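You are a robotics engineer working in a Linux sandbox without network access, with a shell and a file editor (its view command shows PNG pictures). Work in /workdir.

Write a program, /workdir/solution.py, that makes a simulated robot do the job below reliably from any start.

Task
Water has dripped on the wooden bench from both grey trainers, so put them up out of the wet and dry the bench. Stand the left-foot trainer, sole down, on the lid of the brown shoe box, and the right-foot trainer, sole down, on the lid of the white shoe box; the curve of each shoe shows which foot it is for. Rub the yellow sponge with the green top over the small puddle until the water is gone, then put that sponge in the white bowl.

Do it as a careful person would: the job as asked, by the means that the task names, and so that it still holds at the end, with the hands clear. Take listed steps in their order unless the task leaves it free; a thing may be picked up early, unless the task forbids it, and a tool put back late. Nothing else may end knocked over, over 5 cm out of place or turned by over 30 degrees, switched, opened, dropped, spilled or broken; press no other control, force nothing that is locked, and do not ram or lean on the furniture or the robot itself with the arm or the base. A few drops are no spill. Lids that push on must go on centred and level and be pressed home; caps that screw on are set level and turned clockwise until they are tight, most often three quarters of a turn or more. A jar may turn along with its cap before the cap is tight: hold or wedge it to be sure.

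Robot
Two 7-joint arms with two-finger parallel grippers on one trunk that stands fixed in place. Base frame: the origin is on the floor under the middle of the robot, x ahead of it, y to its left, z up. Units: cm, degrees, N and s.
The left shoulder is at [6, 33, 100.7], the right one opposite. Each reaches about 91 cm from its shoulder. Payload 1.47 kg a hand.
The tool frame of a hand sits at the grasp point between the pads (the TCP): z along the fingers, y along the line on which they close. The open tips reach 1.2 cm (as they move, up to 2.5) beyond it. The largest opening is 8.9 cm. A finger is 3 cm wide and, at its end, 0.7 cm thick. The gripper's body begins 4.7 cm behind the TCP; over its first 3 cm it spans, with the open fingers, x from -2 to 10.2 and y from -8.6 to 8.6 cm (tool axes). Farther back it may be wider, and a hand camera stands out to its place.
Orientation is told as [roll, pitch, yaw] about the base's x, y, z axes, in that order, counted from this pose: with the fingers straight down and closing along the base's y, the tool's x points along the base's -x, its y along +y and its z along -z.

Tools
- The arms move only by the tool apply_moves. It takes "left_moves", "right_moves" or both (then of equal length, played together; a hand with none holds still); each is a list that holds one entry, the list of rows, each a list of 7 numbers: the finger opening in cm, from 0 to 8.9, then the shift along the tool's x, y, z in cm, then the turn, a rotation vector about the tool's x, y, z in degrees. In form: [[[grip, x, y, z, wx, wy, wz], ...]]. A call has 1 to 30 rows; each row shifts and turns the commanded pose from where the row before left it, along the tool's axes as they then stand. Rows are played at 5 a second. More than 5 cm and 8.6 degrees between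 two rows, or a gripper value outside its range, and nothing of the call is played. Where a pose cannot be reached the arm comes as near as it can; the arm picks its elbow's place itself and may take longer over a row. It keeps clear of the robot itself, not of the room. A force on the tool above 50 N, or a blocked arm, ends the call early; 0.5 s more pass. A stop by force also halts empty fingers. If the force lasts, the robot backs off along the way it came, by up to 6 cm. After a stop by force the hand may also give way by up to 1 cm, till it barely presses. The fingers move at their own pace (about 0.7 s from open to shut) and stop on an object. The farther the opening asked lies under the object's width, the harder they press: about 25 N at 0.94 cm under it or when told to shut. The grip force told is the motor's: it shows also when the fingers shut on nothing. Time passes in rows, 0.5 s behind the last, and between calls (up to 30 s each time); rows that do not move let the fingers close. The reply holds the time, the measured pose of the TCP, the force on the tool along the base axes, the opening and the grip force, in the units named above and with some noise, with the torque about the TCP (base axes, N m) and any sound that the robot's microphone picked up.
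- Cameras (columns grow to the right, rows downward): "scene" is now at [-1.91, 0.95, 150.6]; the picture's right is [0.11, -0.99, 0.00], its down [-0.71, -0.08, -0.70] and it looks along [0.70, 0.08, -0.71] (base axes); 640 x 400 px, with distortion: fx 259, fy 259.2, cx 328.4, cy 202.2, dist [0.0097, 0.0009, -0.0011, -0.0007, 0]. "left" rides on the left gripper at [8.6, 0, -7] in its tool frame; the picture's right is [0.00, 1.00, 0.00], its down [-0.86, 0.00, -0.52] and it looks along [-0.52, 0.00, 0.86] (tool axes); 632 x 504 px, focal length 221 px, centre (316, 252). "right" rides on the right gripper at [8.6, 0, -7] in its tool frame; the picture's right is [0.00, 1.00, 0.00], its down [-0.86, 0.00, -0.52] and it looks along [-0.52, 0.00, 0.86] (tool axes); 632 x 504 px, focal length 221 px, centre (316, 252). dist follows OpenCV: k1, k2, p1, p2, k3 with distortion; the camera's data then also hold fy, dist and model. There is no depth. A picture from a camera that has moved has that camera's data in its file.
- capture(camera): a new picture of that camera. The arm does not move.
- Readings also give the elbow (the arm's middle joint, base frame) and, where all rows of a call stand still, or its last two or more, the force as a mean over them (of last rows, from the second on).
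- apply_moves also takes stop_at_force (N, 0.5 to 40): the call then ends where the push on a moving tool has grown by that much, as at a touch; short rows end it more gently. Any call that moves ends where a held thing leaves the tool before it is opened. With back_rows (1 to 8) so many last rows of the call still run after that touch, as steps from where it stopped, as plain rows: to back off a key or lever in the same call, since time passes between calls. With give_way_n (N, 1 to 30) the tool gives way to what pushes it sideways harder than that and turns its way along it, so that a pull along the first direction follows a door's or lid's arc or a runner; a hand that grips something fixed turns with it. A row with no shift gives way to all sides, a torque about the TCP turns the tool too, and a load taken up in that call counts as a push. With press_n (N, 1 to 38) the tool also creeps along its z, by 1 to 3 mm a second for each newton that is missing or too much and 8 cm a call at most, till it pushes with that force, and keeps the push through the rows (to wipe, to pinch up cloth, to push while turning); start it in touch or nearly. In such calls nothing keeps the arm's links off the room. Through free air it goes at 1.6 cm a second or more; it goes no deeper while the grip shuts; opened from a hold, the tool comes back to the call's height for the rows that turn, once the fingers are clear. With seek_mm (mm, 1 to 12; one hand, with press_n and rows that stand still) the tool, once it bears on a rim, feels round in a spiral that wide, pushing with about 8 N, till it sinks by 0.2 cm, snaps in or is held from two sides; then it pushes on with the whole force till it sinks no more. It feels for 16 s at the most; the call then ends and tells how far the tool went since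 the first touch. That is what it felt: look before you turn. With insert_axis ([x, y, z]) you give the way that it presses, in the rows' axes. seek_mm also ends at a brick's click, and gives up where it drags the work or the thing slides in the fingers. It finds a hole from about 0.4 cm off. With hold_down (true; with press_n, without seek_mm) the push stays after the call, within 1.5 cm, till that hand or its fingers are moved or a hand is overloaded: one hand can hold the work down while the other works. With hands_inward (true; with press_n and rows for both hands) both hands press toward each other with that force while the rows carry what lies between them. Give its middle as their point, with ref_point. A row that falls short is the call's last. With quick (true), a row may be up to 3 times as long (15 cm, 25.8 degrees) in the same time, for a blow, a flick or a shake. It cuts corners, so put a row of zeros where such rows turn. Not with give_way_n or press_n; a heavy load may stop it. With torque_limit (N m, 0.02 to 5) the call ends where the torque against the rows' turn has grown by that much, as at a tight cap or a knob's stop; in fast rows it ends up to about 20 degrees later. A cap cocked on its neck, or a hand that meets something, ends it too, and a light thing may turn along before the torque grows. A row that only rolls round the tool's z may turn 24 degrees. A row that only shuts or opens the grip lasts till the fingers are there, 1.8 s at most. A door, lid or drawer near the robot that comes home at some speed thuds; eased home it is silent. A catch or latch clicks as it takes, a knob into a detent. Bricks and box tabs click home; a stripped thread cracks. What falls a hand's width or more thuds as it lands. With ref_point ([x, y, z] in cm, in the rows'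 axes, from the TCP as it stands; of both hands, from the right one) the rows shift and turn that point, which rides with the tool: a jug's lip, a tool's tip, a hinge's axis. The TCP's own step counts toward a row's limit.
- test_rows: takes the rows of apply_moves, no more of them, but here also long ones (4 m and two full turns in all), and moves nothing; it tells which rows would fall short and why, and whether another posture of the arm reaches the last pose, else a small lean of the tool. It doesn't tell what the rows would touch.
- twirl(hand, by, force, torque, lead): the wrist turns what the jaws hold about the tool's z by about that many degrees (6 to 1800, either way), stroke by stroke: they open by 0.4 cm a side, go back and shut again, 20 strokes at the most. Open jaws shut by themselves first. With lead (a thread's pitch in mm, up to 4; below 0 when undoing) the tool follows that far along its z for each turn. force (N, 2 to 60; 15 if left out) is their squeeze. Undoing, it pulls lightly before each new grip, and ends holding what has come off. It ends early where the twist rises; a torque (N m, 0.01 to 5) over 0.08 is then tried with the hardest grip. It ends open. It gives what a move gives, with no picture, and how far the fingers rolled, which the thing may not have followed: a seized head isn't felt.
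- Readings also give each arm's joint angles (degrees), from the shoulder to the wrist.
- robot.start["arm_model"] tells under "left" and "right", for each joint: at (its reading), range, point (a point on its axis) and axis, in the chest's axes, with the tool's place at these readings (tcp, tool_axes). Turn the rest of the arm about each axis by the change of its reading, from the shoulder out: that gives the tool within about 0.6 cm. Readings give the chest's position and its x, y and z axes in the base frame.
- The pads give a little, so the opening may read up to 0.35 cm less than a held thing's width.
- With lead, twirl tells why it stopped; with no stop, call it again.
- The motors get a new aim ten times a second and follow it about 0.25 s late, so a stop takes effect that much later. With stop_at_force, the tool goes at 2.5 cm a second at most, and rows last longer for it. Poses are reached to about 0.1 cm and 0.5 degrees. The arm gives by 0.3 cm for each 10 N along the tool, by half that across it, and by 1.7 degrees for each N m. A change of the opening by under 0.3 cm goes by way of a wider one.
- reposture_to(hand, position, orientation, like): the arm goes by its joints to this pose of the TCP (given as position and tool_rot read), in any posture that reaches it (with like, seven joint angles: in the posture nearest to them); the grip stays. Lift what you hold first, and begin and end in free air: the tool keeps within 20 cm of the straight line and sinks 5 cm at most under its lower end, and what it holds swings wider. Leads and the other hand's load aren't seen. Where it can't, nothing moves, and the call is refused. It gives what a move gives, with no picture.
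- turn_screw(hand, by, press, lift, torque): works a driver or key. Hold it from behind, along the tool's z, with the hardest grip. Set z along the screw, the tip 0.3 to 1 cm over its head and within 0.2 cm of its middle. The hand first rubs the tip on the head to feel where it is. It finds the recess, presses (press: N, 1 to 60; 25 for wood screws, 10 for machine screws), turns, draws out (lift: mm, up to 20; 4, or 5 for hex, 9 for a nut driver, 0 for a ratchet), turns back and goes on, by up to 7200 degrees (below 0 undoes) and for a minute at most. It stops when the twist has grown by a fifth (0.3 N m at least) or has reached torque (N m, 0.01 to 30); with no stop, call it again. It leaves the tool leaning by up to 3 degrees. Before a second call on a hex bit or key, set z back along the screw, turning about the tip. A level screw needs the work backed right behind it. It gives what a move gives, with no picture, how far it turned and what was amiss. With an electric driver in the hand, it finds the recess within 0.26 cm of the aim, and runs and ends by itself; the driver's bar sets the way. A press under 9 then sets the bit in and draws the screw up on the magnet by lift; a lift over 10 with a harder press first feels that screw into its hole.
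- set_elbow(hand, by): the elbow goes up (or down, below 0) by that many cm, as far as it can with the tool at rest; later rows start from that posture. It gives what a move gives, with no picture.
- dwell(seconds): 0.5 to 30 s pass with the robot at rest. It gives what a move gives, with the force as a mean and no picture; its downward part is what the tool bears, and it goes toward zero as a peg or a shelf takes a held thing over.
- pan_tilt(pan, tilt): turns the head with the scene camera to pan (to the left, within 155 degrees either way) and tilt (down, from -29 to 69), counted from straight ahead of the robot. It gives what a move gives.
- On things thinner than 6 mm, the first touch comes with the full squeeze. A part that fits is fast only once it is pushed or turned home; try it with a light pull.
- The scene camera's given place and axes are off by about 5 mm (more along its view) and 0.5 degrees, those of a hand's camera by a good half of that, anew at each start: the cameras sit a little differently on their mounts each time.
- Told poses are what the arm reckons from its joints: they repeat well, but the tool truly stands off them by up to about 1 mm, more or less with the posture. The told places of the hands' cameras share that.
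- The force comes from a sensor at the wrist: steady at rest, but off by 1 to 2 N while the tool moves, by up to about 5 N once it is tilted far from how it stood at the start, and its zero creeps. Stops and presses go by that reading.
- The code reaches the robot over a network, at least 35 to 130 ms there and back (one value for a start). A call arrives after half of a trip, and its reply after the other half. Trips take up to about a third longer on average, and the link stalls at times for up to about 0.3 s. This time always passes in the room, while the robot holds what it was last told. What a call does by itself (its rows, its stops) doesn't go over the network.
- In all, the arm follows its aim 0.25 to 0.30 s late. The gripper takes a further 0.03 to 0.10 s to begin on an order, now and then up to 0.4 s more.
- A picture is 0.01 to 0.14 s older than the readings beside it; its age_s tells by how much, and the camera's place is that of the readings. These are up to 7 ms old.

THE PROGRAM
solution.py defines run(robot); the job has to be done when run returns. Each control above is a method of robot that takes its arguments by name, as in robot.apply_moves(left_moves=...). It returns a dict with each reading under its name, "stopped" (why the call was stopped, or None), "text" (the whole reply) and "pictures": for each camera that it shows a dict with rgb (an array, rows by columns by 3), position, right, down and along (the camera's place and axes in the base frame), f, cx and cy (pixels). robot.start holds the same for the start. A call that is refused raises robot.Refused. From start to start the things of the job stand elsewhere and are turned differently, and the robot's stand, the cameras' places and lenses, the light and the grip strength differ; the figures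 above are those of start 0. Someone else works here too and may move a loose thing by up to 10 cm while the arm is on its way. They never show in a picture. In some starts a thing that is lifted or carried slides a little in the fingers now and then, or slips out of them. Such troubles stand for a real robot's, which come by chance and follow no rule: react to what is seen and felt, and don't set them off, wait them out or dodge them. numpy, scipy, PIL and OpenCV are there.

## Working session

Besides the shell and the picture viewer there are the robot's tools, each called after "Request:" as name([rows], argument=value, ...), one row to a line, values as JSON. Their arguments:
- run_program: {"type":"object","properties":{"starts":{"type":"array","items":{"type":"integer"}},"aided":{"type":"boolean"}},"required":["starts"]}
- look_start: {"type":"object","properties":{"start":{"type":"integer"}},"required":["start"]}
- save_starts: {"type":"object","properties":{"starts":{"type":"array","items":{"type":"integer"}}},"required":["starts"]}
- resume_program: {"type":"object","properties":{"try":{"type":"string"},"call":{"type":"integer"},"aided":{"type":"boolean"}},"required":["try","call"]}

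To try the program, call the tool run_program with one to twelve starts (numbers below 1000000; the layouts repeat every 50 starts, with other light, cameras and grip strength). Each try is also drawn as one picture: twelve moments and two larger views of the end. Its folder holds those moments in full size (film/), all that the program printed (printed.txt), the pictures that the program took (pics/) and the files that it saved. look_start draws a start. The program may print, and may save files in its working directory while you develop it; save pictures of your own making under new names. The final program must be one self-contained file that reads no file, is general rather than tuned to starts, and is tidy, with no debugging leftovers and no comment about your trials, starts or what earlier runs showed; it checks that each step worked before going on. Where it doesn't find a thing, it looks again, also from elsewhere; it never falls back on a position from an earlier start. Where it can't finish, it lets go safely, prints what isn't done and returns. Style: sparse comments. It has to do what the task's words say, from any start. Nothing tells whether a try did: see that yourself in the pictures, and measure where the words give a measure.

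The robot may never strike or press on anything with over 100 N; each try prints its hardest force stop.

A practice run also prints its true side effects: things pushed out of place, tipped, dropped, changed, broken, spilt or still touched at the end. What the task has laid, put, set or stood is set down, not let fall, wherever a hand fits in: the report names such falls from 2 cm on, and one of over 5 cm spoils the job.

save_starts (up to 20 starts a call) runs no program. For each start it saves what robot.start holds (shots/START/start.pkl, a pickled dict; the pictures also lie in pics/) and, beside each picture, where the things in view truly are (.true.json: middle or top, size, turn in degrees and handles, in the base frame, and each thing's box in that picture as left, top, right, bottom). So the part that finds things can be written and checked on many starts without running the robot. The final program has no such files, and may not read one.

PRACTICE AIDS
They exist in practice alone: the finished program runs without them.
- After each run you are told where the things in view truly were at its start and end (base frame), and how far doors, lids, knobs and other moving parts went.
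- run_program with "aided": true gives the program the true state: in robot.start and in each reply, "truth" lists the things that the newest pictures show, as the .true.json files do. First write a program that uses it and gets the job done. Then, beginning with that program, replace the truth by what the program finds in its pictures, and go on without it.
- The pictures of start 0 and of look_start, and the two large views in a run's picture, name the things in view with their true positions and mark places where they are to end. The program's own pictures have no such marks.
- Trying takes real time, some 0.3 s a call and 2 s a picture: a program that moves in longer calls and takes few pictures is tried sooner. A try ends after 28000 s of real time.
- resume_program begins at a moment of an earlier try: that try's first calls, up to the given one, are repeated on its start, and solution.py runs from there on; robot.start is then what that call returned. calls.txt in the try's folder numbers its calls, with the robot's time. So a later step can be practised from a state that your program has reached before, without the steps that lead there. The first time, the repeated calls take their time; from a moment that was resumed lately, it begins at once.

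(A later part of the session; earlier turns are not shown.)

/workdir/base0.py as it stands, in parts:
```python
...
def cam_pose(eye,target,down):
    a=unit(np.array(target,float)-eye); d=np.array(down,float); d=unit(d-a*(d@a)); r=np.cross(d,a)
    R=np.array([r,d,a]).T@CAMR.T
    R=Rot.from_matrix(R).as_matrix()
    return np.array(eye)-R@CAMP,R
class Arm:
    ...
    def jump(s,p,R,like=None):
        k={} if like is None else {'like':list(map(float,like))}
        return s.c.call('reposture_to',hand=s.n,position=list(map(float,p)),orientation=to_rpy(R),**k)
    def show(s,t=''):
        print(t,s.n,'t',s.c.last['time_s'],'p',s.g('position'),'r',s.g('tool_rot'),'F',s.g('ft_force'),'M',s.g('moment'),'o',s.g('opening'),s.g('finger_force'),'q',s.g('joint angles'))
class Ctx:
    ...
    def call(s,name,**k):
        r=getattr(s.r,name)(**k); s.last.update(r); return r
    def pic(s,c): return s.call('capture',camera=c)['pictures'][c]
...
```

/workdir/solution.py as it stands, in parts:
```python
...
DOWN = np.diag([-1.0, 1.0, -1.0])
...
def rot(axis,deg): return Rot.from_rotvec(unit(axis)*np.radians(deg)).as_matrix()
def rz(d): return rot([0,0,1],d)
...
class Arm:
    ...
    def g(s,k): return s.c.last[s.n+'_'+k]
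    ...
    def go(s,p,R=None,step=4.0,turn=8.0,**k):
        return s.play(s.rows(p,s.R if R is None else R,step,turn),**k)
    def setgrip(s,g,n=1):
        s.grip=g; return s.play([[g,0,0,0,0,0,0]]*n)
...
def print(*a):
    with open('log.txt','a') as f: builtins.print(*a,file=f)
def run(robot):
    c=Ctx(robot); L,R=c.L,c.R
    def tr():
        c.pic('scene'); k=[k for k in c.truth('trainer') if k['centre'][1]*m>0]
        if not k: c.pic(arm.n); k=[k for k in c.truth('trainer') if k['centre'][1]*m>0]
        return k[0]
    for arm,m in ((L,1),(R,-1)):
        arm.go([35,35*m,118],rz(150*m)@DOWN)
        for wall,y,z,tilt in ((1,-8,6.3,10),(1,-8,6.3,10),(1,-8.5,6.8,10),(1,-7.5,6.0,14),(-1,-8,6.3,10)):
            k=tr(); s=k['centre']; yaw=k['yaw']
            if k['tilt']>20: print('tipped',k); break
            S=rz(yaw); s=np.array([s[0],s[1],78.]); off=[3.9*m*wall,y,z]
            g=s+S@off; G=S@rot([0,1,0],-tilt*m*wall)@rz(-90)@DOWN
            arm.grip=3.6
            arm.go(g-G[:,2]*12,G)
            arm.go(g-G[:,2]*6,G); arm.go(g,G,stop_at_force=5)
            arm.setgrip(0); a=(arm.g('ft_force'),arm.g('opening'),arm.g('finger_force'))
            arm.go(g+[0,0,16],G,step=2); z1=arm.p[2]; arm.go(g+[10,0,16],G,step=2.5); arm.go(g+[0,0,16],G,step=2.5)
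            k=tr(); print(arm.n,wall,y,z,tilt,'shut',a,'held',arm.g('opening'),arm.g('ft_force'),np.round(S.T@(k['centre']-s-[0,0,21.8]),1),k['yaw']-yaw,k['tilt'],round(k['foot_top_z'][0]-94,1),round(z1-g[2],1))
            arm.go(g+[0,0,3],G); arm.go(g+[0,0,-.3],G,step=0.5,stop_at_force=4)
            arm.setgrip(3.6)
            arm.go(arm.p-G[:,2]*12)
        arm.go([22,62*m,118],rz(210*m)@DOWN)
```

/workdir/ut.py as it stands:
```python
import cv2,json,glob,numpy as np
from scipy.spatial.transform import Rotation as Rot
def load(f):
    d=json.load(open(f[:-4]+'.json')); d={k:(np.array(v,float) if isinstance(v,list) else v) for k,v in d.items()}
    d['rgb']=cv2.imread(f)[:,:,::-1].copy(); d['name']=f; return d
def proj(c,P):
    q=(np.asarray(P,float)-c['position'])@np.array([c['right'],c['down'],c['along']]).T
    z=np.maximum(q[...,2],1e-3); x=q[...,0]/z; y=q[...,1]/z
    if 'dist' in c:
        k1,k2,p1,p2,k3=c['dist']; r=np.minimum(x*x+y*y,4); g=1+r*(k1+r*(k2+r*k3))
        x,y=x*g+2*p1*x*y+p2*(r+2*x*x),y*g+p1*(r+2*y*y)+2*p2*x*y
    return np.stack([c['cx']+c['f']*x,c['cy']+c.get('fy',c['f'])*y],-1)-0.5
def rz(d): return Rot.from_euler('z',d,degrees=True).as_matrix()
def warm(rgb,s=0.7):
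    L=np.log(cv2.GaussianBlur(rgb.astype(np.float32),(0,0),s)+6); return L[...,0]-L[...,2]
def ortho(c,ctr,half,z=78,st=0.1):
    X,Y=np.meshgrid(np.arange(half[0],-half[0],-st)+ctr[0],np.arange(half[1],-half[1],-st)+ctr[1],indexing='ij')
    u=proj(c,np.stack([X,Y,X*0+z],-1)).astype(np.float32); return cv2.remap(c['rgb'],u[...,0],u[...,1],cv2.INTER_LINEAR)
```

Request:
run_program(starts=[10,3,7], aided=true)

```text
start 10: the program ran to its end; ended at 198 s after 134 calls; force stops 0; side effects: none; picture: runs/006_start10/film.png
truly, at the start (base frame, cm): trainer middle [32.3, 37.1, 83.8], turned -3.0 degrees; box lid middle [62.0, 31.0, 88.2], turned -90.0 degrees; trainer middle [26.4, -30.4, 83.8], turned 177.0 degrees; box lid middle [62.0, -23.0, 88.2], turned -90.0 degrees; sponge middle [47.0, 9.6, 79.6]; serving bowl middle [87.3, 2.1, 82.0], turned 87.0 degrees; shoelace middle [32.4, 38.8, 84.9]; shoelace middle [26.5, -35.7, 83.8]; shoe box middle [62.0, -23.0, 83.8], turned -90.0 degrees
truly, at the end (base frame, cm): trainer middle [36.0, 33.4, 84.1], turned -2.0 degrees; box lid middle [62.0, 31.0, 88.2], turned -90.0 degrees; trainer middle [29.3, -29.8, 84.0], turned 180.0 degrees; box lid middle [62.0, -23.0, 88.2], turned -90.0 degrees; sponge middle [47.0, 9.6, 79.6]; serving bowl middle [87.3, 2.1, 82.0], turned 87.0 degrees; nail brush middle [35.0, 75.0, 79.7], turned -90.0 degrees; shoelace middle [36.0, 35.8, 84.2]
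truly, parts that move: middle drawer of the bench slides from 0 (shut) to 360 (open) mm: 0 at the start, 0 to 0 on the way, 0 at the end; left drawer of the bench slides from 0 (shut) to 360 (open) mm: 0 at the start, 0 to 0 on the way, 0 at the end; spray bottle trigger turns from 0 (shut) to 20 (open) degrees: -0 at the start, -0 to -0 on the way, -0 at the end; right drawer of the bench slides from 0 (shut) to 360 (open) mm: 0 at the start, 0 to 0 on the way, 0 at the end

start 3: the program ran to its end; ended at 193 s after 134 calls; force stops 0; side effects: none; picture: runs/006_start3/film.png
truly, at the start (base frame, cm): trainer middle [47.0, 42.1, 83.8], turned 34.0 degrees; box lid middle [77.0, 21.0, 88.2], turned -90.0 degrees; trainer middle [48.1, -37.8, 83.8], turned -164.0 degrees; box lid middle [77.0, -33.0, 88.2], turned -90.0 degrees; sponge middle [63.1, -3.7, 79.6]; serving bowl middle [80.0, -6.0, 82.0], turned -90.0 degrees; shoelace middle [46.2, 43.5, 84.9]
truly, at the end (base frame, cm): trainer middle [51.7, 41.8, 84.0], turned 23.0 degrees; box lid middle [77.0, 21.0, 88.2], turned -90.0 degrees; trainer middle [54.0, -34.7, 84.1], turned -141.0 degrees; box lid middle [77.0, -33.0, 88.2], turned -90.0 degrees; sponge middle [63.1, -3.7, 79.6]; serving bowl middle [80.0, -6.0, 82.0], turned -90.0 degrees
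truly, parts that move: left drawer of the bench slides from 0 (shut) to 360 (open) mm: 0 at the start, 0 to 0 on the way, 0 at the end; middle drawer of the bench slides from 0 (shut) to 360 (open) mm: 0 at the start, 0 to 0 on the way, 0 at the end; spray bottle trigger turns from 0 (shut) to 20 (open) degrees: -0 at the start, -0 to -0 on the way, -0 at the end; right drawer of the bench slides from 0 (shut) to 360 (open) mm: 0 at the start, 0 to 0 on the way, 0 at the end

start 7: the program ran to its end; ended at 211 s after 134 calls; force stops 0; side effects: none; picture: runs/006_start7/film.png
truly, at the start (base frame, cm): trainer middle [57.0, 33.5, 83.8], turned 10.0 degrees; box lid middle [82.0, 26.0, 88.2], turned -90.0 degrees; trainer middle [55.6, -35.3, 83.8], turned -163.0 degrees; box lid middle [82.0, -28.0, 88.2], turned -90.0 degrees; sponge middle [66.3, 9.1, 79.6]; serving bowl middle [85.0, -1.0, 82.0], turned -90.0 degrees; shoelace middle [56.8, 35.1, 84.9]
truly, at the end (base frame, cm): trainer middle [61.2, 31.3, 84.0], turned -12.0 degrees; box lid middle [82.0, 26.0, 88.2], turned -90.0 degrees; trainer middle [56.2, -31.8, 84.0], turned -156.0 degrees; box lid middle [82.0, -28.0, 88.2], turned -90.0 degrees; sponge middle [66.3, 9.1, 79.6]; serving bowl middle [85.0, -1.0, 82.0], turned -90.0 degrees
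truly, parts that move: middle drawer of the bench slides from 0 (shut) to 360 (open) mm: 0 at the start, 0 to 0 on the way, 0 at the end; left drawer of the bench slides from 0 (shut) to 360 (open) mm: 0 at the start, 0 to 0 on the way, 0 at the end; spray bottle trigger turns from 0 (shut) to 20 (open) degrees: -0 at the start, -0 to -0 on the way, -0 at the end; right drawer of the bench slides from 0 (shut) to 360 (open) mm: 0 at the start, 0 to 0 on the way, 0 at the end
```

```bash
cd /workdir; for s in 10 3 7; do echo == $s; grep -v "force on the tool changed" runs/006_start$s/log.txt | cut -c1-150 | sed 's/, /,/g'; done
```

```text
== 10
left 1 -8 6.3 10 shut ([-0.7,-0.4,0.6],0.76,27.9) held 0.56 [-0.2,0.7,-3.2] [-0.2 -0.2 -1.4] 0.0 11 -4.3 16.1
left 1 -8 6.3 10 shut ([-1.0,-1.1,-0.1],0.8,27.8) held 0.6 [-0.1,-0.1,-2.8] [-0.2 -0.2 -0.6] 0.0 6 -2.4 16.0
left 1 -8.5 6.8 10 shut ([0.1,-1.1,0.2],0.84,28.0) held 0.68 [-1.2,0.6,-4.1] [-0.1 -0.5 -1.1] 0.0 8 -3.4 16.0
left 1 -7.5 6.0 14 shut ([-0.6,0.5,5.3],0.92,27.6) held 0.76 [-0.2,0.0,-2.8] [-0.2  0.1 -0.1] 0.0 5 -1.1 15.9
left -1 -8 6.3 10 shut ([0.2,0.5,-0.4],0.88,27.9) held 1.04 [-0.1,-0.1,-3.2] [ 0.6 -0.4 -0.5] -4.0 8 -2.7 16.1
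right 1 -8 6.3 10 shut ([-1.5,-1.0,2.4],0.8,27.3) held 0.6 [0.0,0.4,-3.2] [ 0.1  0.2 -0.2] 0.0 1 -0.5 15.9
right 1 -8 6.3 10 shut ([0.0,-0.3,-0.4],0.68,27.9) held 0.68 [0.3,-0.5,-2.6] [0.2 0.  0.3] -1.0 1 0.1 16.2
right 1 -8.5 6.8 10 shut ([0.2,-0.2,-0.2],0.8,27.7) held 0.52 [-0.1,-0.4,-3.1] [ 0.7 -0.4  0.3] -4.0 3 -0.5 16.1
right 1 -7.5 6.0 14 shut ([0.4,-0.3,-0.2],0.72,27.1) held 0.56 [0.1,-0.1,-3.6] [-2.9  0.2 -0.7] 4.0 10 -3.3 16.0
right -1 -8 6.3 10 shut ([-1.1,0.3,0.4],0.84,27.9) held 0.68 [0.3,-0.3,-3.3] [ 0.   0.  -0.6] 0.0 4 -1.7 16.0
== 3
left 1 -8 6.3 10 shut ([-0.3,0.2,-0.1],0.76,27.9) held 0.73 [-0.3,0.1,-3.1] [ 0.1 -0.1 -0.3] -1.0 3 -0.6 16.0
left 1 -8 6.3 10 shut ([-0.2,0.5,0.1],0.81,28.0) held 0.73 [-1.1,-0.1,-2.9] [ 2.1 -1.4 -6.3] -8.0 25 -12.8 16.0
left 1 -8.5 6.8 10 shut ([0.7,-0.7,0.0],0.92,27.5) held 0.84 [-1.1,-1.1,-5.2] [-0.4 -0.5 -1.1] 2.0 7 -3.0 15.9
left 1 -7.5 6.0 14 shut ([-1.6,-0.9,7.6],0.87,27.9) held 0.64 [0.8,1.9,-4.3] [ 0.2  0.1 -1. ] -2.0 6 -2.6 15.7
left -1 -8 6.3 10 shut ([-0.7,-1.5,0.4],0.87,27.3) held 0.87 [0.1,-0.2,-2.5] [ 0.6 -0.4  0.2] -4.0 4 -0.5 16.0
right 1 -8 6.3 10 shut ([-1.2,-0.2,2.0],0.81,27.9) held 0.59 [0.2,0.2,-2.4] [-0.4  0.1 -0.8] 3.0 5 -2.3 16.0
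right 1 -8 6.3 10 shut ([-1.4,0.3,0.4],0.81,27.8) held 0.59 [0.3,0.4,-2.1] [-0.2  0.2 -0.1] 3.0 5 -0.9 16.0
right 1 -8.5 6.8 10 shut ([-1.0,0.3,0.0],0.84,27.6) held 0.73 [0.7,2.3,-5.0] [ 0.6 -0.3 -0.2] -3.0 1 -0.5 16.0
right 1 -7.5 6.0 14 shut ([-1.0,0.3,0.4],0.64,27.0) held 0.56 [-0.1,-0.9,-2.8] [-3.   0.2 -0.3] 4.0 8 -2.1 16.0
right -1 -8 6.3 10 shut ([-2.6,0.5,1.4],0.84,27.5) held 0.67 [-0.6,0.3,-2.6] [ 0.2 -0.1 -0.1] 0.0 1 -0.4 15.9
== 7
left 1 -8 6.3 10 shut ([-1.1,-0.3,0.7],0.81,27.3) held 0.73 [-1.7,0.3,-3.6] [ 0.3  0.  -0.9] -3.0 8 -2.0 16.0
left 1 -8 6.3 10 shut ([-1.1,-0.1,0.2],0.81,27.5) held 0.56 [-1.0,0.2,-2.5] [ 0.  -0.4 -1.4] 0.0 12 -4.6 16.0
left 1 -8.5 6.8 10 shut ([-0.9,-0.3,0.5],0.87,27.9) held 0.81 [0.2,-0.5,-3.3] [-0.5 -0.3 -0.5] 2.0 4 -1.8 15.9
left 1 -7.5 6.0 14 shut ([0.3,-1.3,2.6],0.92,28.3) held 0.81 [-0.9,-0.1,-2.2] [0.1 0.1 0.2] -1.0 4 -0.6 15.8
left -1 -8 6.3 10 shut ([-1.7,-0.2,1.2],0.92,27.2) held 0.87 [0.6,0.1,-2.5] [ 0.5 -0.2  0.2] -4.0 4 -0.6 16.0
right 1 -8 6.3 10 shut ([-0.6,-1.3,0.1],0.81,28.0) held 0.59 [0.2,-1.4,-2.5] [-0.4  0.1 -0.4] 3.0 6 -1.1 16.0
right 1 -8 6.3 10 shut ([-0.1,-1.0,0.0],0.59,27.5) held 0.59 [0.2,0.0,-2.7] [ 0.1 -0.2  0.1] 0.0 1 -0.3 16.2
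right 1 -8.5 6.8 10 shut ([0.5,-0.3,0.1],0.73,28.0) held 0.76 [0.2,-0.4,-2.8] [ 0.5 -0.3  0.5] -4.0 3 0.2 16.0
right 1 -7.5 6.0 14 shut ([0.2,-0.2,-0.1],0.64,27.9) held 0.56 [0.2,0.4,-2.8] [-0.5  0.2 -0.6] 3.0 7 -1.9 16.1
right -1 -8 6.3 10 shut ([-1.3,-0.6,0.3],0.81,27.6) held 0.87 [-0.1,-0.5,-2.4] [-0.2 -0.4 -1.6] -1.0 16 -6.0 16.0
```

```bash
cd /workdir; stat -c '%y %n' runs/*/ solution.py | cut -c12-19,36-; python3 - <<'E'
s=open('solution.py').read()
s=s.replace("for wall,y,z,tilt in ((1,-8,6.3,10),(1,-8,6.3,10),(1,-8.5,6.8,10),(1,-7.5,6.0,14),(-1,-8,6.3,10)):","for wall,y,z,tilt,phi in ((1,-7.4,6.5,10,24),(1,-7.0,6.4,10,30)):")
s=s.replace("G=S@rot([0,1,0],-tilt*m*wall)@rz(-90)@DOWN","G=S@rot([0,1,0],-tilt*m*wall)@rot([1,0,0],phi)@rz(-90)@DOWN")
s=s.replace("arm.grip=3.6","arm.grip=5").replace("setgrip(3.6)","setgrip(5)")
s=s.replace("arm.go(g,G,stop_at_force=5)","arm.go(g,G,stop_at_force=4); print(np.round(arm.p-g,2),arm.g('ft_force'))")
s=s.replace("        arm.go([22,62*m,118],rz(210*m)@DOWN)\n","")
open('solution.py','w').write(s)
E
```

```text
13:33:39 runs/002_start10/
13:38:38 runs/003_start18/
13:49:10 runs/004_start2/
14:02:03 runs/005_start10/
14:43:36 runs/006_start10/
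14:43:07 runs/006_start3/
14:44:14 runs/006_start7/
14:07:20 solution.py
```

Request:
run_program(starts=[3,7,11], aided=true)

```text
start 3: the program ran to its end; ended at 88 s after 54 calls; force stops 0; side effects: none; picture: runs/007_start3/film.png
truly, at the start (base frame, cm): trainer middle [47.0, 42.1, 83.8], turned 34.0 degrees; box lid middle [77.0, 21.0, 88.2], turned -90.0 degrees; trainer middle [48.1, -37.8, 83.8], turned -164.0 degrees; box lid middle [77.0, -33.0, 88.2], turned -90.0 degrees; sponge middle [63.1, -3.7, 79.6]; serving bowl middle [80.0, -6.0, 82.0], turned -90.0 degrees; shoelace middle [46.2, 43.5, 84.9]
truly, at the end (base frame, cm): trainer middle [47.7, 41.8, 84.0], turned 36.0 degrees; box lid middle [77.0, 21.0, 88.2], turned -90.0 degrees; trainer middle [48.9, -37.6, 84.1], turned -161.0 degrees; box lid middle [77.0, -33.0, 88.2], turned -90.0 degrees; sponge middle [63.1, -3.7, 79.6]; serving bowl middle [80.0, -6.0, 82.0], turned -90.0 degrees; shoelace middle [47.2, 42.7, 83.8]; shoelace middle [49.4, -39.9, 82.6]; shoe box middle [77.0, 21.0, 83.8], turned -90.0 degrees; left drawer of the bench middle [59.0, 49.5, 65.3], slid to 0.0 (shut 0.0, open 36.0); shoe box middle [77.0, -33.0, 83.8], turned -90.0 degrees; nail brush middle [50.0, 65.0, 79.7], turned -90.0 degrees; microfibre cloth middle [77.0, 62.0, 78.6], its own corners [[63.6, 73.1, 78.5], [64.7, 49.1, 78.3], [90.5, 50.1, 78.3], [89.0, 75.0, 78.4]], 93% lying open; middle drawer of the bench middle [59.0, 0.0, 65.3], slid to 0.0 (shut 0.0, open 36.0); right drawer of the bench middle [59.0, -49.5, 65.3], slid to 0.0 (shut 0.0, open 36.0)
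truly, parts that move: left drawer of the bench slides from 0 (shut) to 360 (open) mm: 0 at the start, 0 to 0 on the way, 0 at the end; middle drawer of the bench slides from 0 (shut) to 360 (open) mm: 0 at the start, 0 to 0 on the way, 0 at the end; spray bottle trigger turns from 0 (shut) to 20 (open) degrees: -0 at the start, -0 to -0 on the way, -0 at the end; right drawer of the bench slides from 0 (shut) to 360 (open) mm: 0 at the start, 0 to 0 on the way, 0 at the end

start 7: the program ran to its end; ended at 90 s after 54 calls; force stops 0; side effects: none; picture: runs/007_start7/film.png
truly, at the start (base frame, cm): trainer middle [57.0, 33.5, 83.8], turned 10.0 degrees; box lid middle [82.0, 26.0, 88.2], turned -90.0 degrees; trainer middle [55.6, -35.3, 83.8], turned -163.0 degrees; box lid middle [82.0, -28.0, 88.2], turned -90.0 degrees; sponge middle [66.3, 9.1, 79.6]; serving bowl middle [85.0, -1.0, 82.0], turned -90.0 degrees; shoelace middle [56.8, 35.1, 84.9]
truly, at the end (base frame, cm): trainer middle [57.4, 33.3, 84.0], turned 11.0 degrees; box lid middle [82.0, 26.0, 88.2], turned -90.0 degrees; trainer middle [56.3, -35.3, 84.1], turned -161.0 degrees; box lid middle [82.0, -28.0, 88.2], turned -90.0 degrees; sponge middle [66.3, 9.1, 79.6]; serving bowl middle [85.0, -1.0, 82.0], turned -90.0 degrees; shoelace middle [57.3, 34.3, 83.8]; shoelace middle [56.8, -37.3, 82.7]; shoe box middle [82.0, 26.0, 83.8], turned -90.0 degrees; shoe box middle [82.0, -28.0, 83.8], turned -90.0 degrees; middle drawer of the bench middle [64.0, 5.0, 65.3], slid to 0.0 (shut 0.0, open 36.0); right drawer of the bench middle [64.0, -44.5, 65.3], slid to 0.0 (shut 0.0, open 36.0); lid of the brown polish middle [73.0, -58.0, 79.6], turned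 -80.0 degrees; tin of brown shoe polish middle [73.0, -58.0, 78.8], turned -80.0 degrees; left drawer of the bench middle [64.0, 54.5, 65.3], slid to 0.0 (shut 0.0, open 36.0)
truly, parts that move: middle drawer of the bench slides from 0 (shut) to 360 (open) mm: 0 at the start, 0 to 0 on the way, 0 at the end; left drawer of the bench slides from 0 (shut) to 360 (open) mm: 0 at the start, 0 to 0 on the way, 0 at the end; spray bottle trigger turns from 0 (shut) to 20 (open) degrees: -0 at the start, -0 to -0 on the way, -0 at the end; right drawer of the bench slides from 0 (shut) to 360 (open) mm: 0 at the start, 0 to 0 on the way, 0 at the end

start 11: the program ran to its end; ended at 98 s after 54 calls; force stops 0; side effects: none; picture: runs/007_start11/film.png
truly, at the start (base frame, cm): trainer middle [50.1, 35.0, 83.8], turned -26.0 degrees; box lid middle [77.0, 26.0, 88.2], turned -90.0 degrees; trainer middle [43.3, -47.7, 83.8], turned 170.0 degrees; box lid middle [77.0, -28.0, 88.2], turned -90.0 degrees; sponge middle [61.2, -3.9, 79.6]; serving bowl middle [80.0, -1.0, 82.0], turned -90.0 degrees; shoelace middle [50.8, 36.4, 84.9]
truly, at the end (base frame, cm): trainer middle [50.5, 35.0, 83.8], turned -25.0 degrees; box lid middle [77.0, 26.0, 88.2], turned -90.0 degrees; trainer middle [43.8, -48.1, 84.1], turned 171.0 degrees; box lid middle [77.0, -28.0, 88.2], turned -90.0 degrees; sponge middle [61.2, -3.9, 79.6]; serving bowl middle [80.0, -1.0, 82.0], turned -90.0 degrees; shoelace middle [51.6, 36.0, 83.5]; shoelace middle [43.5, -49.9, 82.8]; right drawer of the bench middle [59.0, -44.5, 65.3], slid to 0.0 (shut 0.0, open 36.0); shoe box middle [77.0, -28.0, 83.8], turned -90.0 degrees; shoe box middle [77.0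, 26.0, 83.8], turned -90.0 degrees; lid of the brown polish middle [68.0, -58.0, 79.6], turned -80.0 degrees; tin of brown shoe polish middle [68.0, -58.0, 78.8], turned -80.0 degrees; middle drawer of the bench middle [59.0, 5.0, 65.3], slid to 0.0 (shut 0.0, open 36.0); lid of the black polish middle [73.0, -68.0, 79.6], turned -115.0 degrees; tin of black shoe polish middle [73.0, -68.0, 78.8], turned -115.0 degrees
truly, parts that move: middle drawer of the bench slides from 0 (shut) to 360 (open) mm: 0 at the start, 0 to 0 on the way, 0 at the end; left drawer of the bench slides from 0 (shut) to 360 (open) mm: 0 at the start, 0 to 0 on the way, 0 at the end; spray bottle trigger turns from 0 (shut) to 20 (open) degrees: -0 at the start, -0 to -0 on the way, -0 at the end; right drawer of the bench slides from 0 (shut) to 360 (open) mm: 0 at the start, 0 to 0 on the way, 0 at the end
```

```bash
cd /workdir; for s in 3 7 11; do echo == $s; cat runs/007_start$s/log.txt | sed 's/the force on the tool changed.*/force/' | cut -c1-150 | sed 's/, /,/g'; done;  stat -c '%y %n' runs/007*/ | cut -c12-19,36-
```

```text
== 3
[-0.02  0.04  0.08] [-0.1,-0.1,-0.7]
left 1 -7.4 6.5 10 shut ([-0.2,-0.4,-0.2],0.81,28.1) held 0.81 [-0.2,-0.4,-2.5] [ 0.6 -0.3 -0.8] -4.0 6 -2.4 16.0
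  stopped: stopped in row 5 (left hand): force
[-0.01  0.06  0.04] [-0.4,-0.1,0.2]
left 1 -7.0 6.4 10 shut ([1.3,0.3,0.0],1.15,27.4) held 1.12 [-0.2,-0.4,-2.8] [0.1 0.  0.3] -1.0 2 -0.2 16.0
  stopped: stopped in row 7 (left hand): force
[-0.04 -0.03  0.08] [-0.1,0.1,0.3]
right 1 -7.4 6.5 10 shut ([-0.7,0.2,0.2],0.76,27.7) held 0.92 [0.3,-0.2,-3.2] [-0.5  0.3 -0.7] 4.0 4 -1.9 16.0
  stopped: stopped in row 6 (right hand): force
[-0.03 -0.03  0.  ] [0.4,0.4,0.7]
right 1 -7.0 6.4 10 shut ([0.3,0.7,3.1],1.12,27.8) held 1.04 [0.2,0.7,-2.2] [-0.2  0.2  0.6] 2.0 4 -0.5 16.0
  stopped: stopped in row 7 (right hand): force
== 7
[ 0.02  0.   -0.03] [-1.3,-1.2,0.7]
left 1 -7.4 6.5 10 shut ([-3.2,-1.0,2.6],0.81,28.2) held 0.95 [-0.9,-1.2,-2.1] [ 0.4  0.1 -0.7] -3.0 5 -1.9 15.9
  stopped: stopped in row 6 (left hand): force
[ 0.08  0.04 -0.01] [-1.2,-1.4,0.5]
left 1 -7.0 6.4 10 shut ([-0.7,-0.9,0.5],1.12,27.7) held 1.12 [-0.9,-1.1,-2.2] [0.  0.  0.4] -1.0 2 -0.1 15.9
  stopped: stopped in row 7 (left hand): force
[ 0.04 -0.01 -0.04] [-0.2,0.5,1.1]
right 1 -7.4 6.5 10 shut ([-1.2,0.6,1.6],0.76,27.4) held 0.84 [0.1,0.2,-1.7] [-0.4  0.2  0.2] 3.0 2 -0.2 16.0
  stopped: stopped in row 7 (right hand): force
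[ 0.01 -0.    0.  ] [-0.1,0.3,1.3]
right 1 -7.0 6.4 10 shut ([1.4,1.5,0.9],1.09,27.8) held 1.01 [-0.1,1.0,-2.0] [-0.2 -0.   0.6] 2.0 4 -0.4 16.0
  stopped: stopped in row 7 (right hand): force
== 11
[0.01 0.   0.03] [0.0,-0.2,0.4]
left 1 -7.4 6.5 10 shut ([0.8,0.5,0.1],0.83,21.2) held 0.83 [-0.1,0.3,-2.6] [0.1 0.2 0.2] -1.0 2 -0.1 16.0
  stopped: stopped in row 7 (left hand): force
[ 0.06 -0.09 -0.01] [0.0,0.0,0.2]
left 1 -7.0 6.4 10 shut ([0.5,-1.5,0.1],1.15,20.9) held 1.15 [0.0,-0.1,-2.5] [-0.1  0.   0.3] 0.0 2 -0.2 16.0
  stopped: stopped in row 7 (left hand): force
[-0.02 -0.05  0.02] [-0.1,-0.3,0.1]
right 1 -7.4 6.5 10 shut ([-0.7,0.2,-0.3],0.83,20.6) held 0.83 [-0.3,-0.4,-2.5] [-0.3  0.   0.2] 2.0 2 -0.1 16.0
  stopped: stopped in row 7 (right hand): force
[0.05 0.03 0.01] [-0.4,-0.4,-0.1]
right 1 -7.0 6.4 10 shut ([0.3,0.0,-0.2],1.22,20.4) held 1.09 [0.1,-0.5,-2.7] [-0.1  0.1  0.4] 2.0 3 -0.4 16.0
  stopped: stopped in row 7 (right hand): force
14:56:15 runs/007_start11/
14:55:45 runs/007_start3/
14:55:51 runs/007_start7/
```

```bash
cd /workdir; cat >> ut.py <<'E'
def truth(i):
    T={}
    for f in glob.glob(f'shots/{i}/pics/*.true.json'):
        for t in json.load(open(f))['things']: T[(t['name'],t['centre'][1])]=t
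    g=lambda n:[T[k] for k in sorted(T,reverse=True) if k[0]==n]
    sp=g('sponge')[0]; k=np.array(sp['corners'])[:,:2]; e=max((k[1]-k[0],k[2]-k[1]),key=np.linalg.norm); sp['yaw']=np.degrees(np.arctan2(e[1],e[0]))
    return dict(shoes=g('trainer'),lids=g('box lid'),sponge=sp,bowl=g('serving bowl')[0])
E
cat > col.py <<'E'
from ut import *
import collections
S=collections.defaultdict(list)
for i in range(20):
    T=truth(i); b=np.array(T['lids'][0]['centre']); b[2]=78
    sp=np.array(T['sponge']['centre']); 
    for cn in ('scene','left','right'):
        c=load(f'shots/{i}/pics/000_{cn}.png'); L=np.log(cv2.GaussianBlur(c['rgb'].astype(np.float32),(0,0),0.8)+6)
        F=np.dstack([L[...,0]-L[...,2],L[...,0]-L[...,1],L.mean(2)])
        w=F[...,0]; th=cv2.threshold(np.clip(w*100+100,0,255).astype(np.uint8),0,255,cv2.THRESH_OTSU)[0]/100-1
        wood=np.median(F[w>th],0); neu=np.median(F[w<th],0)
        S['wood'].append(wood); S['neutral-wood'].append(neu-wood)
        v=c['position']-sp; v[2]=0; Rr=rz(T['sponge']['yaw']); l=Rr.T@v; side=Rr@([4.5*np.sign(l[0]),0,-.3] if abs(l[0])>abs(l[1]) else [0,3*np.sign(l[1]),-.3])
        s=T['shoes'][cn=='right']
        for n,p in dict(shoe=np.array(s['centre'])+rz(s['yaw'])@[0,12,-1],hole=np.array(s['centre'])+rz(s['yaw'])@[0,-8.5,2],brown=b+[-9.5,4,5],brownlid=b+[-7,-8,12],white=b+[-7,-46,12],whitefront=b+[-9.5,-48,5],green=sp+[0,0,1.6],yellow=sp+side,puddle=b+[-26,-27,0],cloth=b+[-6,41,0],bowl=T['bowl']['centre'],woodgap=b+[-14,-5,0]).items():
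            u=np.round(proj(c,p)).astype(int)
            if 1<u[0]<630 and 1<u[1]<398: S[n].append(F[u[1],u[0]]-wood)
for k,v in S.items(): print('%13s'%k,*[np.round(np.percentile(np.array(v)[:,j],[3,20,50,80,97]),2) for j in range(3)])
E
python3 col.py
cat > armov.py <<'E'
from ut import *
import pickle
def fk(m,q):
    R=np.eye(3); t=np.zeros(3); P=[];A=[]
    for a,p,d in zip(np.array(m['axis']),np.array(m['point']),np.array(q)-m['at']):
        P.append(R@p+t); A.append(R@a); r=Rot.from_rotvec(a*d,degrees=True).as_matrix(); t=t+R@(p-r@p); R=R@r
    return np.array(P)+[0,0,100.7],np.array(A)
if __name__=='__main__':
    o=[]
    for i in (7,16):
        s=pickle.load(open(f'shots/{i}/start.pkl','rb')); c=s['pictures']['scene']
        for n in('left','right'):
            P,A=fk(s['arm_model'][n],s[n+'_joint angles']); W=P[5]; f=A[4]*np.sign(A[4]@(W-P[3])); sd=np.cross(f,[0,0,1]); sd/=np.linalg.norm(sd)
            a,b=np.meshgrid(np.arange(-15,15,.1),np.arange(15,-40,-.1))
            u=proj(c,W+a[...,None]*sd+b[...,None]*f).astype(np.float32)
            im=np.clip(cv2.remap(c['rgb'],u[...,0],u[...,1],1)[...,::-1]*1.4,0,255).astype(np.uint8).copy(); im[::50,::5]=(0,0,255); im[::5,::50]=(0,0,255); cv2.circle(im,(150,150),4,(0,255,0),-1); o.append(im)
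            v=c['position']-W; print(np.round([v@sd,v@f,v[2]]))
    cv2.imwrite('v/a.png',np.hstack(o))
E
python3 armov.py
```

```text
         wood [0.38 0.45 0.51 0.56 0.63] [0.13 0.18 0.21 0.24 0.29] [4.16 4.22 4.29 4.35 4.46]
 neutral-wood [-0.54 -0.52 -0.5  -0.49 -0.48] [-0.23 -0.22 -0.22 -0.21 -0.21] [0.11 0.16 0.25 0.41 0.49]
         shoe [-0.57 -0.56 -0.54 -0.52 -0.48] [-0.24 -0.24 -0.23 -0.22 -0.21] [0.24 0.32 0.37 0.44 0.54]
         hole [-0.75 -0.71 -0.67 -0.62 -0.52] [-0.33 -0.3  -0.27 -0.23 -0.18] [-1.93 -1.72 -1.52 -1.18 -0.83]
        brown [-0.26  0.16  0.2   0.23  0.27] [-0.09  0.13  0.14  0.16  0.17] [-0.73 -0.69 -0.64 -0.59 -0.45]
     brownlid [-0.52 -0.16 -0.06  0.    0.08] [-0.24 -0.02  0.03  0.05  0.08] [-1.33 -0.18 -0.02  0.02  0.25]
        white [-0.5  -0.49 -0.48 -0.47 -0.44] [-0.22 -0.21 -0.21 -0.2  -0.18] [-1.11  0.71  0.74  0.78  0.84]
   whitefront [-0.47 -0.45 -0.43 -0.4  -0.39] [-0.2  -0.19 -0.18 -0.17 -0.17] [0.14 0.37 0.41 0.46 0.51]
        green [-0.68 -0.64 -0.62 -0.6  -0.57] [-0.75 -0.71 -0.66 -0.63 -0.6 ] [-0.58 -0.48 -0.42 -0.35 -0.3 ]
       yellow [-0.25  0.09  0.23  0.31  0.37] [-0.44 -0.18 -0.08 -0.06 -0.03] [-0.65 -0.37 -0.22 -0.11 -0.02]
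       puddle [-0.44 -0.26 -0.2  -0.19 -0.15] [-0.17 -0.1  -0.07 -0.06 -0.05] [-0.03  0.01  0.06  0.24  0.69]
        cloth [-0.04  0.13  0.26  0.39  0.49] [-0.1  -0.08 -0.07 -0.05 -0.04] [-0.27 -0.08  0.06  0.1   0.15]
         bowl [-0.51 -0.49 -0.47 -0.44 -0.41] [-0.23 -0.22 -0.21 -0.2  -0.18] [0.58 0.65 0.72 0.77 0.87]
      woodgap [-0.16  0.04  0.06  0.08  0.11] [-0.07 -0.01  0.    0.01  0.03] [-0.23 -0.08 -0.01  0.02  0.07]
[ 36. -10.  12.]
[-34. -13.   7.]
[37. -6.  7.]
[-36. -12.  12.]
```

View /workdir/v/a.png

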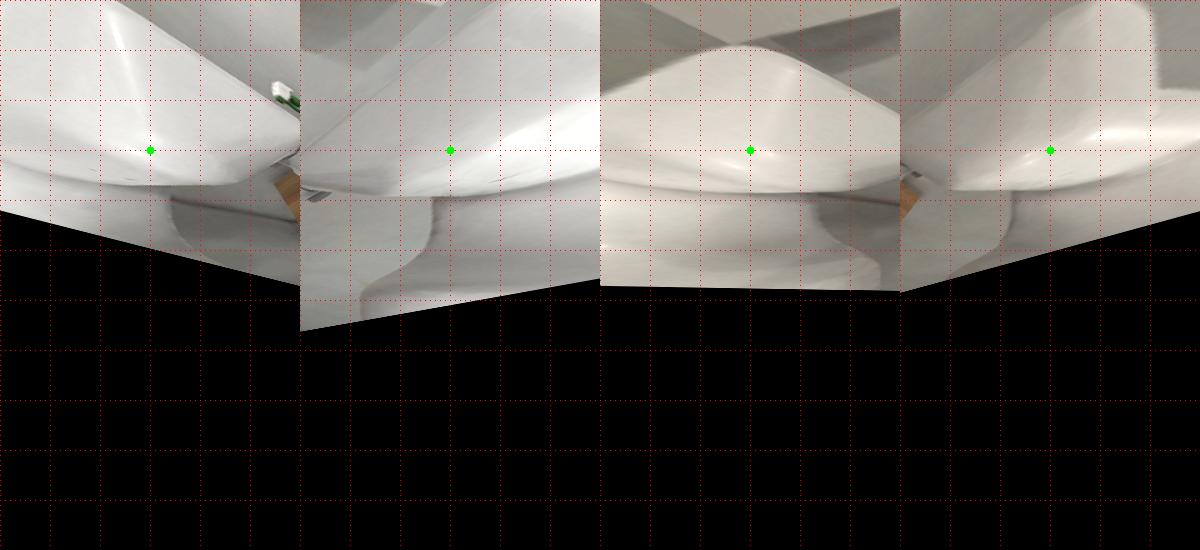

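```bash
cd /workdir; cat > armov2.py <<'E'
from armov import *
import re
def spheres(P,A,n):
    S,E,W,F=P[0],P[3],P[5],P[6]
    u=lambda v:v/np.linalg.norm(v)
    f=A[4]*np.sign(A[4]@(W-E)); z=A[6]*np.sign(A[6]@(F-W)); o=u(F-W-z*((F-W)@z)); s6=np.cross(o,z)
    up=u(P[2]-S); s4=u(np.cross(up,E-P[2])); s2=A[1]*np.sign(A[1]@s4)
    print(n,s6@A[5],s4@A[3],s2@A[1],f@A[4])
    return [(W,4.2),(W+o*7.6,4.5),(F,4.2),(W-s6*4,4.2),(W-s6*4-f*7,4),(W-f*14,4.2),(W-f*22,4.2),(W-f*31,4.5),(E,5),(E-s4*5,5),(S+up*20,4.6),(S+up*12,4.6),(S,5),(S+s2*6,5.5)]
o=[]
L=[(7,'shots/7/pics/000_scene.png',None,None),(16,'shots/16/pics/000_scene.png',None,None)]
t=open('runs/004_start2/printed.txt').read()
for n,k in(('left','029'),('right','052')): L.append((2,f'runs/004_start2/pics/{k}_scene.png',n,eval(re.search(f'over {n}.* q (.*)',t)[1])))
for i,f,n0,q in L:
    s=pickle.load(open(f'shots/{i}/start.pkl','rb')); c=load(f); im=c['rgb'][...,::-1].copy()
    for n in ([n0] if n0 else ('left','right')):
        P,A=fk(s['arm_model'][n],q or s[n+'_joint angles'])
        for p,r in spheres(P,A,n):
            d=np.random.RandomState(0).randn(400,3); d/=np.linalg.norm(d,axis=1)[:,None]
            cv2.polylines(im,[cv2.convexHull(proj(c,p+r*d).astype(np.int32))],True,(0,0,255),1)
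    o.append(im)
cv2.imwrite('v/a.png',np.vstack([np.hstack(o[:2]),np.hstack(o[2:])]))
o=[]
for f in ['runs/003_start18/pics/107_scene.png','shots/15/pics/000_scene.png','shots/19/pics/000_left.png','runs/005_start10/pics/017_left.png']:
    c=load(f); Lg=np.log(cv2.GaussianBlur(c['rgb'].astype(np.float32),(0,0),1.0)+6)[:400,:632]; a=Lg[...,0]-Lg[...,2]; b=Lg[...,0]-Lg[...,1]
    th=cv2.threshold(np.clip(a*100+100,0,255).astype(np.uint8),0,255,cv2.THRESH_OTSU)[0]/100-1
    h=b-.43*a; h-=np.median(h[a<th]); o.append(cv2.applyColorMap(np.clip(128+h*1500,0,255).astype(np.uint8),cv2.COLORMAP_TURBO))
cv2.imwrite('v/b.png',cv2.resize(np.vstack([np.hstack(o[:2]),np.hstack(o[2:])]),None,fx=.8,fy=.8,interpolation=cv2.INTER_AREA))
E
python3 armov2.py
```

```text
left 0.9999614436508406 1.0000254223512508 0.99992093 -0.9999733900000007
right 1.0000130375634757 0.9999993432936731 0.9999817999999998 1.00005354
left 1.0000193395993033 0.9999768315019886 1.00007396 -1.00002974
right 0.9999806307364022 1.0000141898900587 0.9999282100000002 1.00000878
left 1.0000405115004298 0.999996720992075 1.00007018 -0.9998808799999994
right 0.999987129603861 0.9999979788765011 1.00004642 0.9998983399999999
```

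View /workdir/v/a.png

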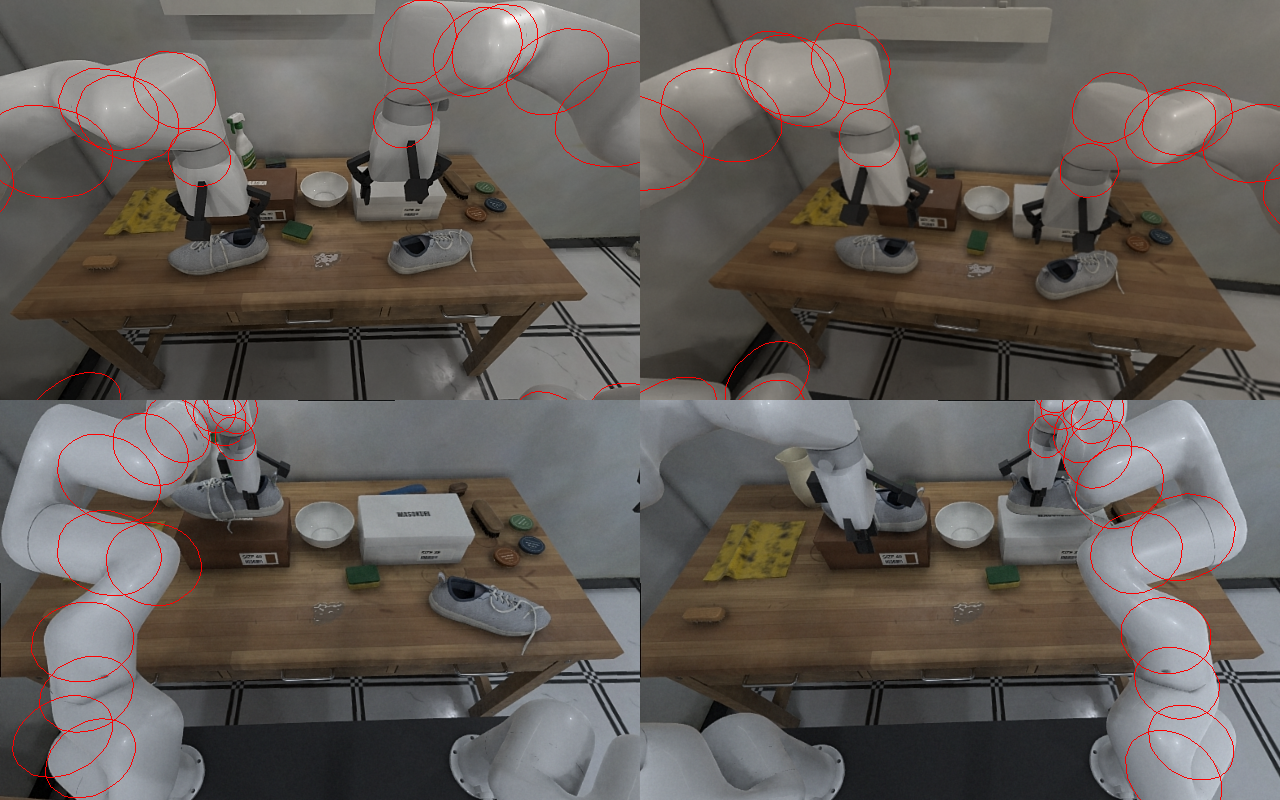

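View /workdir/v/b.png

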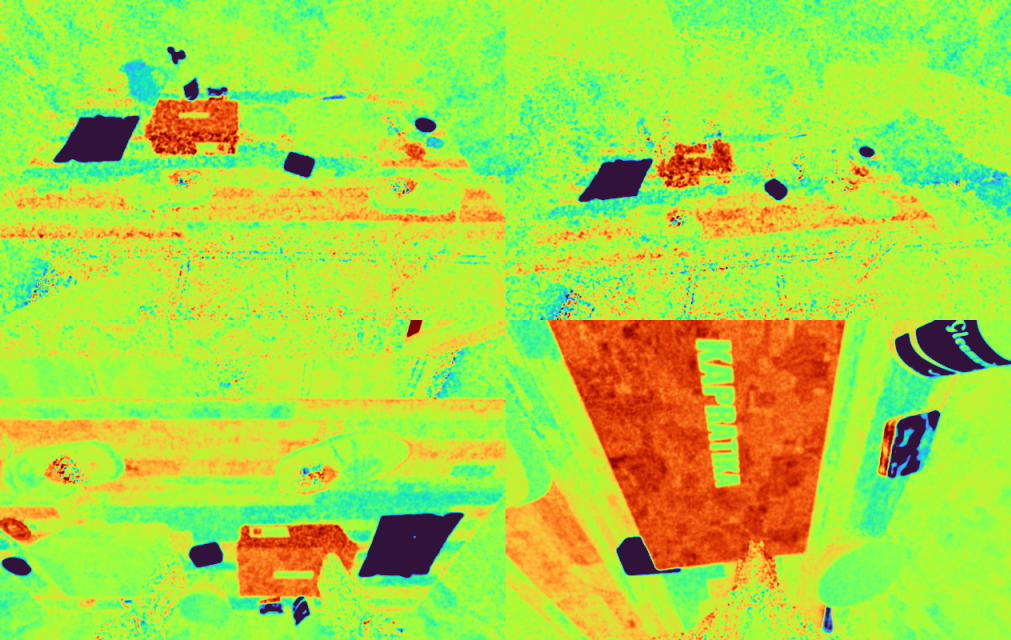

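```bash
cd /workdir; cat base0.py - > solution.py <<'E'
def lean(h,t): return rz(h)@rot([0,1,0],-t)@rz(180)@DOWN
def run(robot):
    c=Ctx(robot); L,R=c.L,c.R
    sp=c.truth('sponge')[0]; bowl=np.array(c.truth('serving bowl')[0]['centre'])
    L.go([35,35,118],rz(150)@DOWN); R.go([35,-35,118],rz(-150)@DOWN)
    def ts(t):
        arm.show(t); c.pic(arm.n); print(c.truth('sponge')); return c.truth('sponge')[0]
    arm=R if sp['centre'][1]<0 else L; m=1 if arm is L else -1
    g=np.array([*sp['centre'][:2],81.2]); G=lean(0,25); tip=G[:,2]*2.5
    arm.grip=0; arm.go(g-tip+[0,0,14],G); arm.go(g-tip+[0,0,2.5],G); arm.go(g-tip+[0,0,-1.5],G,step=.4,stop_at_force=3); ts('press')
    arm.go(arm.p+[-5.5,0,0],G,step=.8); ts('dragged'); arm.go(arm.p+[0,0,12],G); sp=ts('up')
    k=np.array(sp['corners'])[:,:2]; e=max((k[1]-k[0],k[2]-k[1]),key=np.linalg.norm); a=np.degrees(np.arctan2(e[1],e[0])); a=(a+90+30*m)%180-90-30*m
    g=np.array([*sp['centre'][:2],81.5]); G=lean(a,33); g[:2]-=G[:2,2]*1.3
    arm.grip=7.6; arm.go(g+[0,0,12],G); arm.go(g+[0,0,4],G); arm.go(g,G,stop_at_force=4)
    arm.setgrip(4.6); ts('shut'); arm.go(g+[0,0,16],G)
    az=np.degrees(np.arctan2(bowl[1]-33*m,bowl[0]-6)); G=lean(az,33)
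    arm.go([bowl[0]-20,bowl[1],97],G); ts('carry')
    b=np.array([*bowl[:2],83.]); b[:2]-=G[:2,2]*2
    arm.go(b+[0,0,9],G); ts('over'); c.pic('scene'); arm.go(b+[0,0,3],G); arm.go(b+[0,0,-1],G,step=.4,stop_at_force=2); ts('in')
    arm.setgrip(7); ts('open'); arm.go(arm.p+[-3,0,10],G); ts('out')
    arm.go([45,35*m,115],lean(0,20))
    L.go([68,8,104],lean(-22,45)); L.show(); print(c.call('set_elbow',hand='left',by=15)['text'][:1500]); L.show()
    W=L.p-L.R[:,2]*24.7-L.R[:,0]*7.6
    p,Q=cam_pose(W+[-4,1.6,32],W+[-4,1.6,0],[0.37,.93,0]); R.jump(p,Q)
    pickle.dump((c.pic('right'),L.p,L.R,L.g('joint angles')),open('w.pkl','wb'))
E
```

```text
(no output)
```

Request:
run_program(starts=[0,18], aided=true)

```text
start 0: the program crashed; ended at 52 s after 32 calls; force stops 0; side effects: none; picture: runs/008_start0/film.png
truly, at the start (base frame, cm): trainer middle [54.4, 46.4, 83.8], turned -3.0 degrees; box lid middle [82.0, 31.0, 88.2], turned -90.0 degrees; trainer middle [53.7, -34.5, 83.8], turned -166.0 degrees; box lid middle [82.0, -23.0, 88.2], turned -90.0 degrees; sponge middle [70.4, 7.2, 79.6]; serving bowl middle [85.0, 4.0, 82.0], turned -90.0 degrees
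truly, at the end (base frame, cm): trainer middle [54.4, 46.4, 83.8], turned -3.0 degrees; box lid middle [82.0, 31.0, 88.2], turned -90.0 degrees; trainer middle [53.7, -34.5, 83.8], turned -166.0 degrees; box lid middle [82.0, -23.0, 88.2], turned -90.0 degrees; sponge middle [65.7, 7.2, 81.3]; serving bowl middle [85.0, 4.0, 82.0], turned -90.0 degrees; shoe box middle [82.0, 31.0, 83.8], turned -90.0 degrees; middle drawer of the bench middle [64.0, 10.0, 65.3], slid to 0.0 (shut 0.0, open 36.0); shoelace middle [55.3, -39.6, 83.9]; shoe box middle [82.0, -23.0, 83.8], turned -90.0 degrees
truly, parts that move: middle drawer of the bench slides from 0 (shut) to 360 (open) mm: 0 at the start, 0 to 0 on the way, 0 at the end; spray bottle trigger turns from 0 (shut) to 20 (open) degrees: -0 at the start, -0 to -0 on the way, -0 at the end
Traceback (most recent call last):
  File "solution.py", line 79, in run
    p,Q=cam_pose(W+[-4,1.6,32],W+[-4,1.6,0],[0.37,.93,0]); R.jump(p,Q)
                                                           ~~~~~~^^^^^
  File "solution.py", line 43, in jump
    return s.c.call('reposture_to',hand=s.n,position=list(map(float,p)),orientation=to_rpy(R),**k)
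           ~~~~~~~~^^^^^^^^^^^^^^^^^^^^^^^^^^^^^^^^^^^^^^^^^^^^^^^^^^^^^^^^^^^^^^^^^^^^^^^^^^^^^^^
  File "solution.py", line 50, in call
    r=getattr(s.r,name)(**k); s.last.update(r); return r
Refused: it found no way there; nothing moved

start 18: the program crashed; ended at 50 s after 32 calls; force stops 0; side effects: none; picture: runs/008_start18/film.png
truly, at the start (base frame, cm): trainer middle [48.9, 32.1, 83.8], turned 0.0 degrees; box lid middle [77.0, 26.0, 88.2], turned -90.0 degrees; trainer middle [46.9, -50.2, 83.8], turned -176.0 degrees; box lid middle [77.0, -28.0, 88.2], turned -90.0 degrees; sponge middle [61.2, -13.4, 79.6]; serving bowl middle [80.0, -1.0, 82.0], turned -90.0 degrees; shoelace middle [49.0, 33.8, 84.9]
truly, at the end (base frame, cm): trainer middle [48.9, 32.1, 83.8], turned 0.0 degrees; box lid middle [77.0, 26.0, 88.2], turned -90.0 degrees; trainer middle [46.9, -50.2, 83.8], turned -176.0 degrees; box lid middle [77.3, -28.0, 88.2], turned -90.0 degrees; sponge middle [60.5, -12.3, 79.6]; serving bowl middle [80.0, -1.0, 82.0], turned -90.0 degrees; shoe box middle [77.0, 26.0, 83.8], turned -90.0 degrees; shoelace middle [49.0, 33.8, 84.9]; shoelace middle [47.7, -55.4, 83.9]; middle drawer of the bench middle [59.0, 5.0, 65.3], slid to 0.0 (shut 0.0, open 36.0); shoe box middle [77.3, -28.0, 83.8], turned -90.0 degrees; spray bottle trigger middle [101.6, 36.2, 100.5], turned to -0.0 degrees (shut 0.0, open 20.0)
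truly, parts that move: middle drawer of the bench slides from 0 (shut) to 360 (open) mm: 0 at the start, 0 to 0 on the way, 0 at the end; right drawer of the bench slides from 0 (shut) to 360 (open) mm: 0 at the start, 0 to 0 on the way, 0 at the end; spray bottle trigger turns from 0 (shut) to 20 (open) degrees: -0 at the start, -0 to -0 on the way, -0 at the end
Traceback (most recent call last):
  File "solution.py", line 79, in run
    p,Q=cam_pose(W+[-4,1.6,32],W+[-4,1.6,0],[0.37,.93,0]); R.jump(p,Q)
                                                           ~~~~~~^^^^^
  File "solution.py", line 43, in jump
    return s.c.call('reposture_to',hand=s.n,position=list(map(float,p)),orientation=to_rpy(R),**k)
           ~~~~~~~~^^^^^^^^^^^^^^^^^^^^^^^^^^^^^^^^^^^^^^^^^^^^^^^^^^^^^^^^^^^^^^^^^^^^^^^^^^^^^^^
  File "solution.py", line 50, in call
    r=getattr(s.r,name)(**k); s.last.update(r); return r
Refused: it found no way there; nothing moved
```

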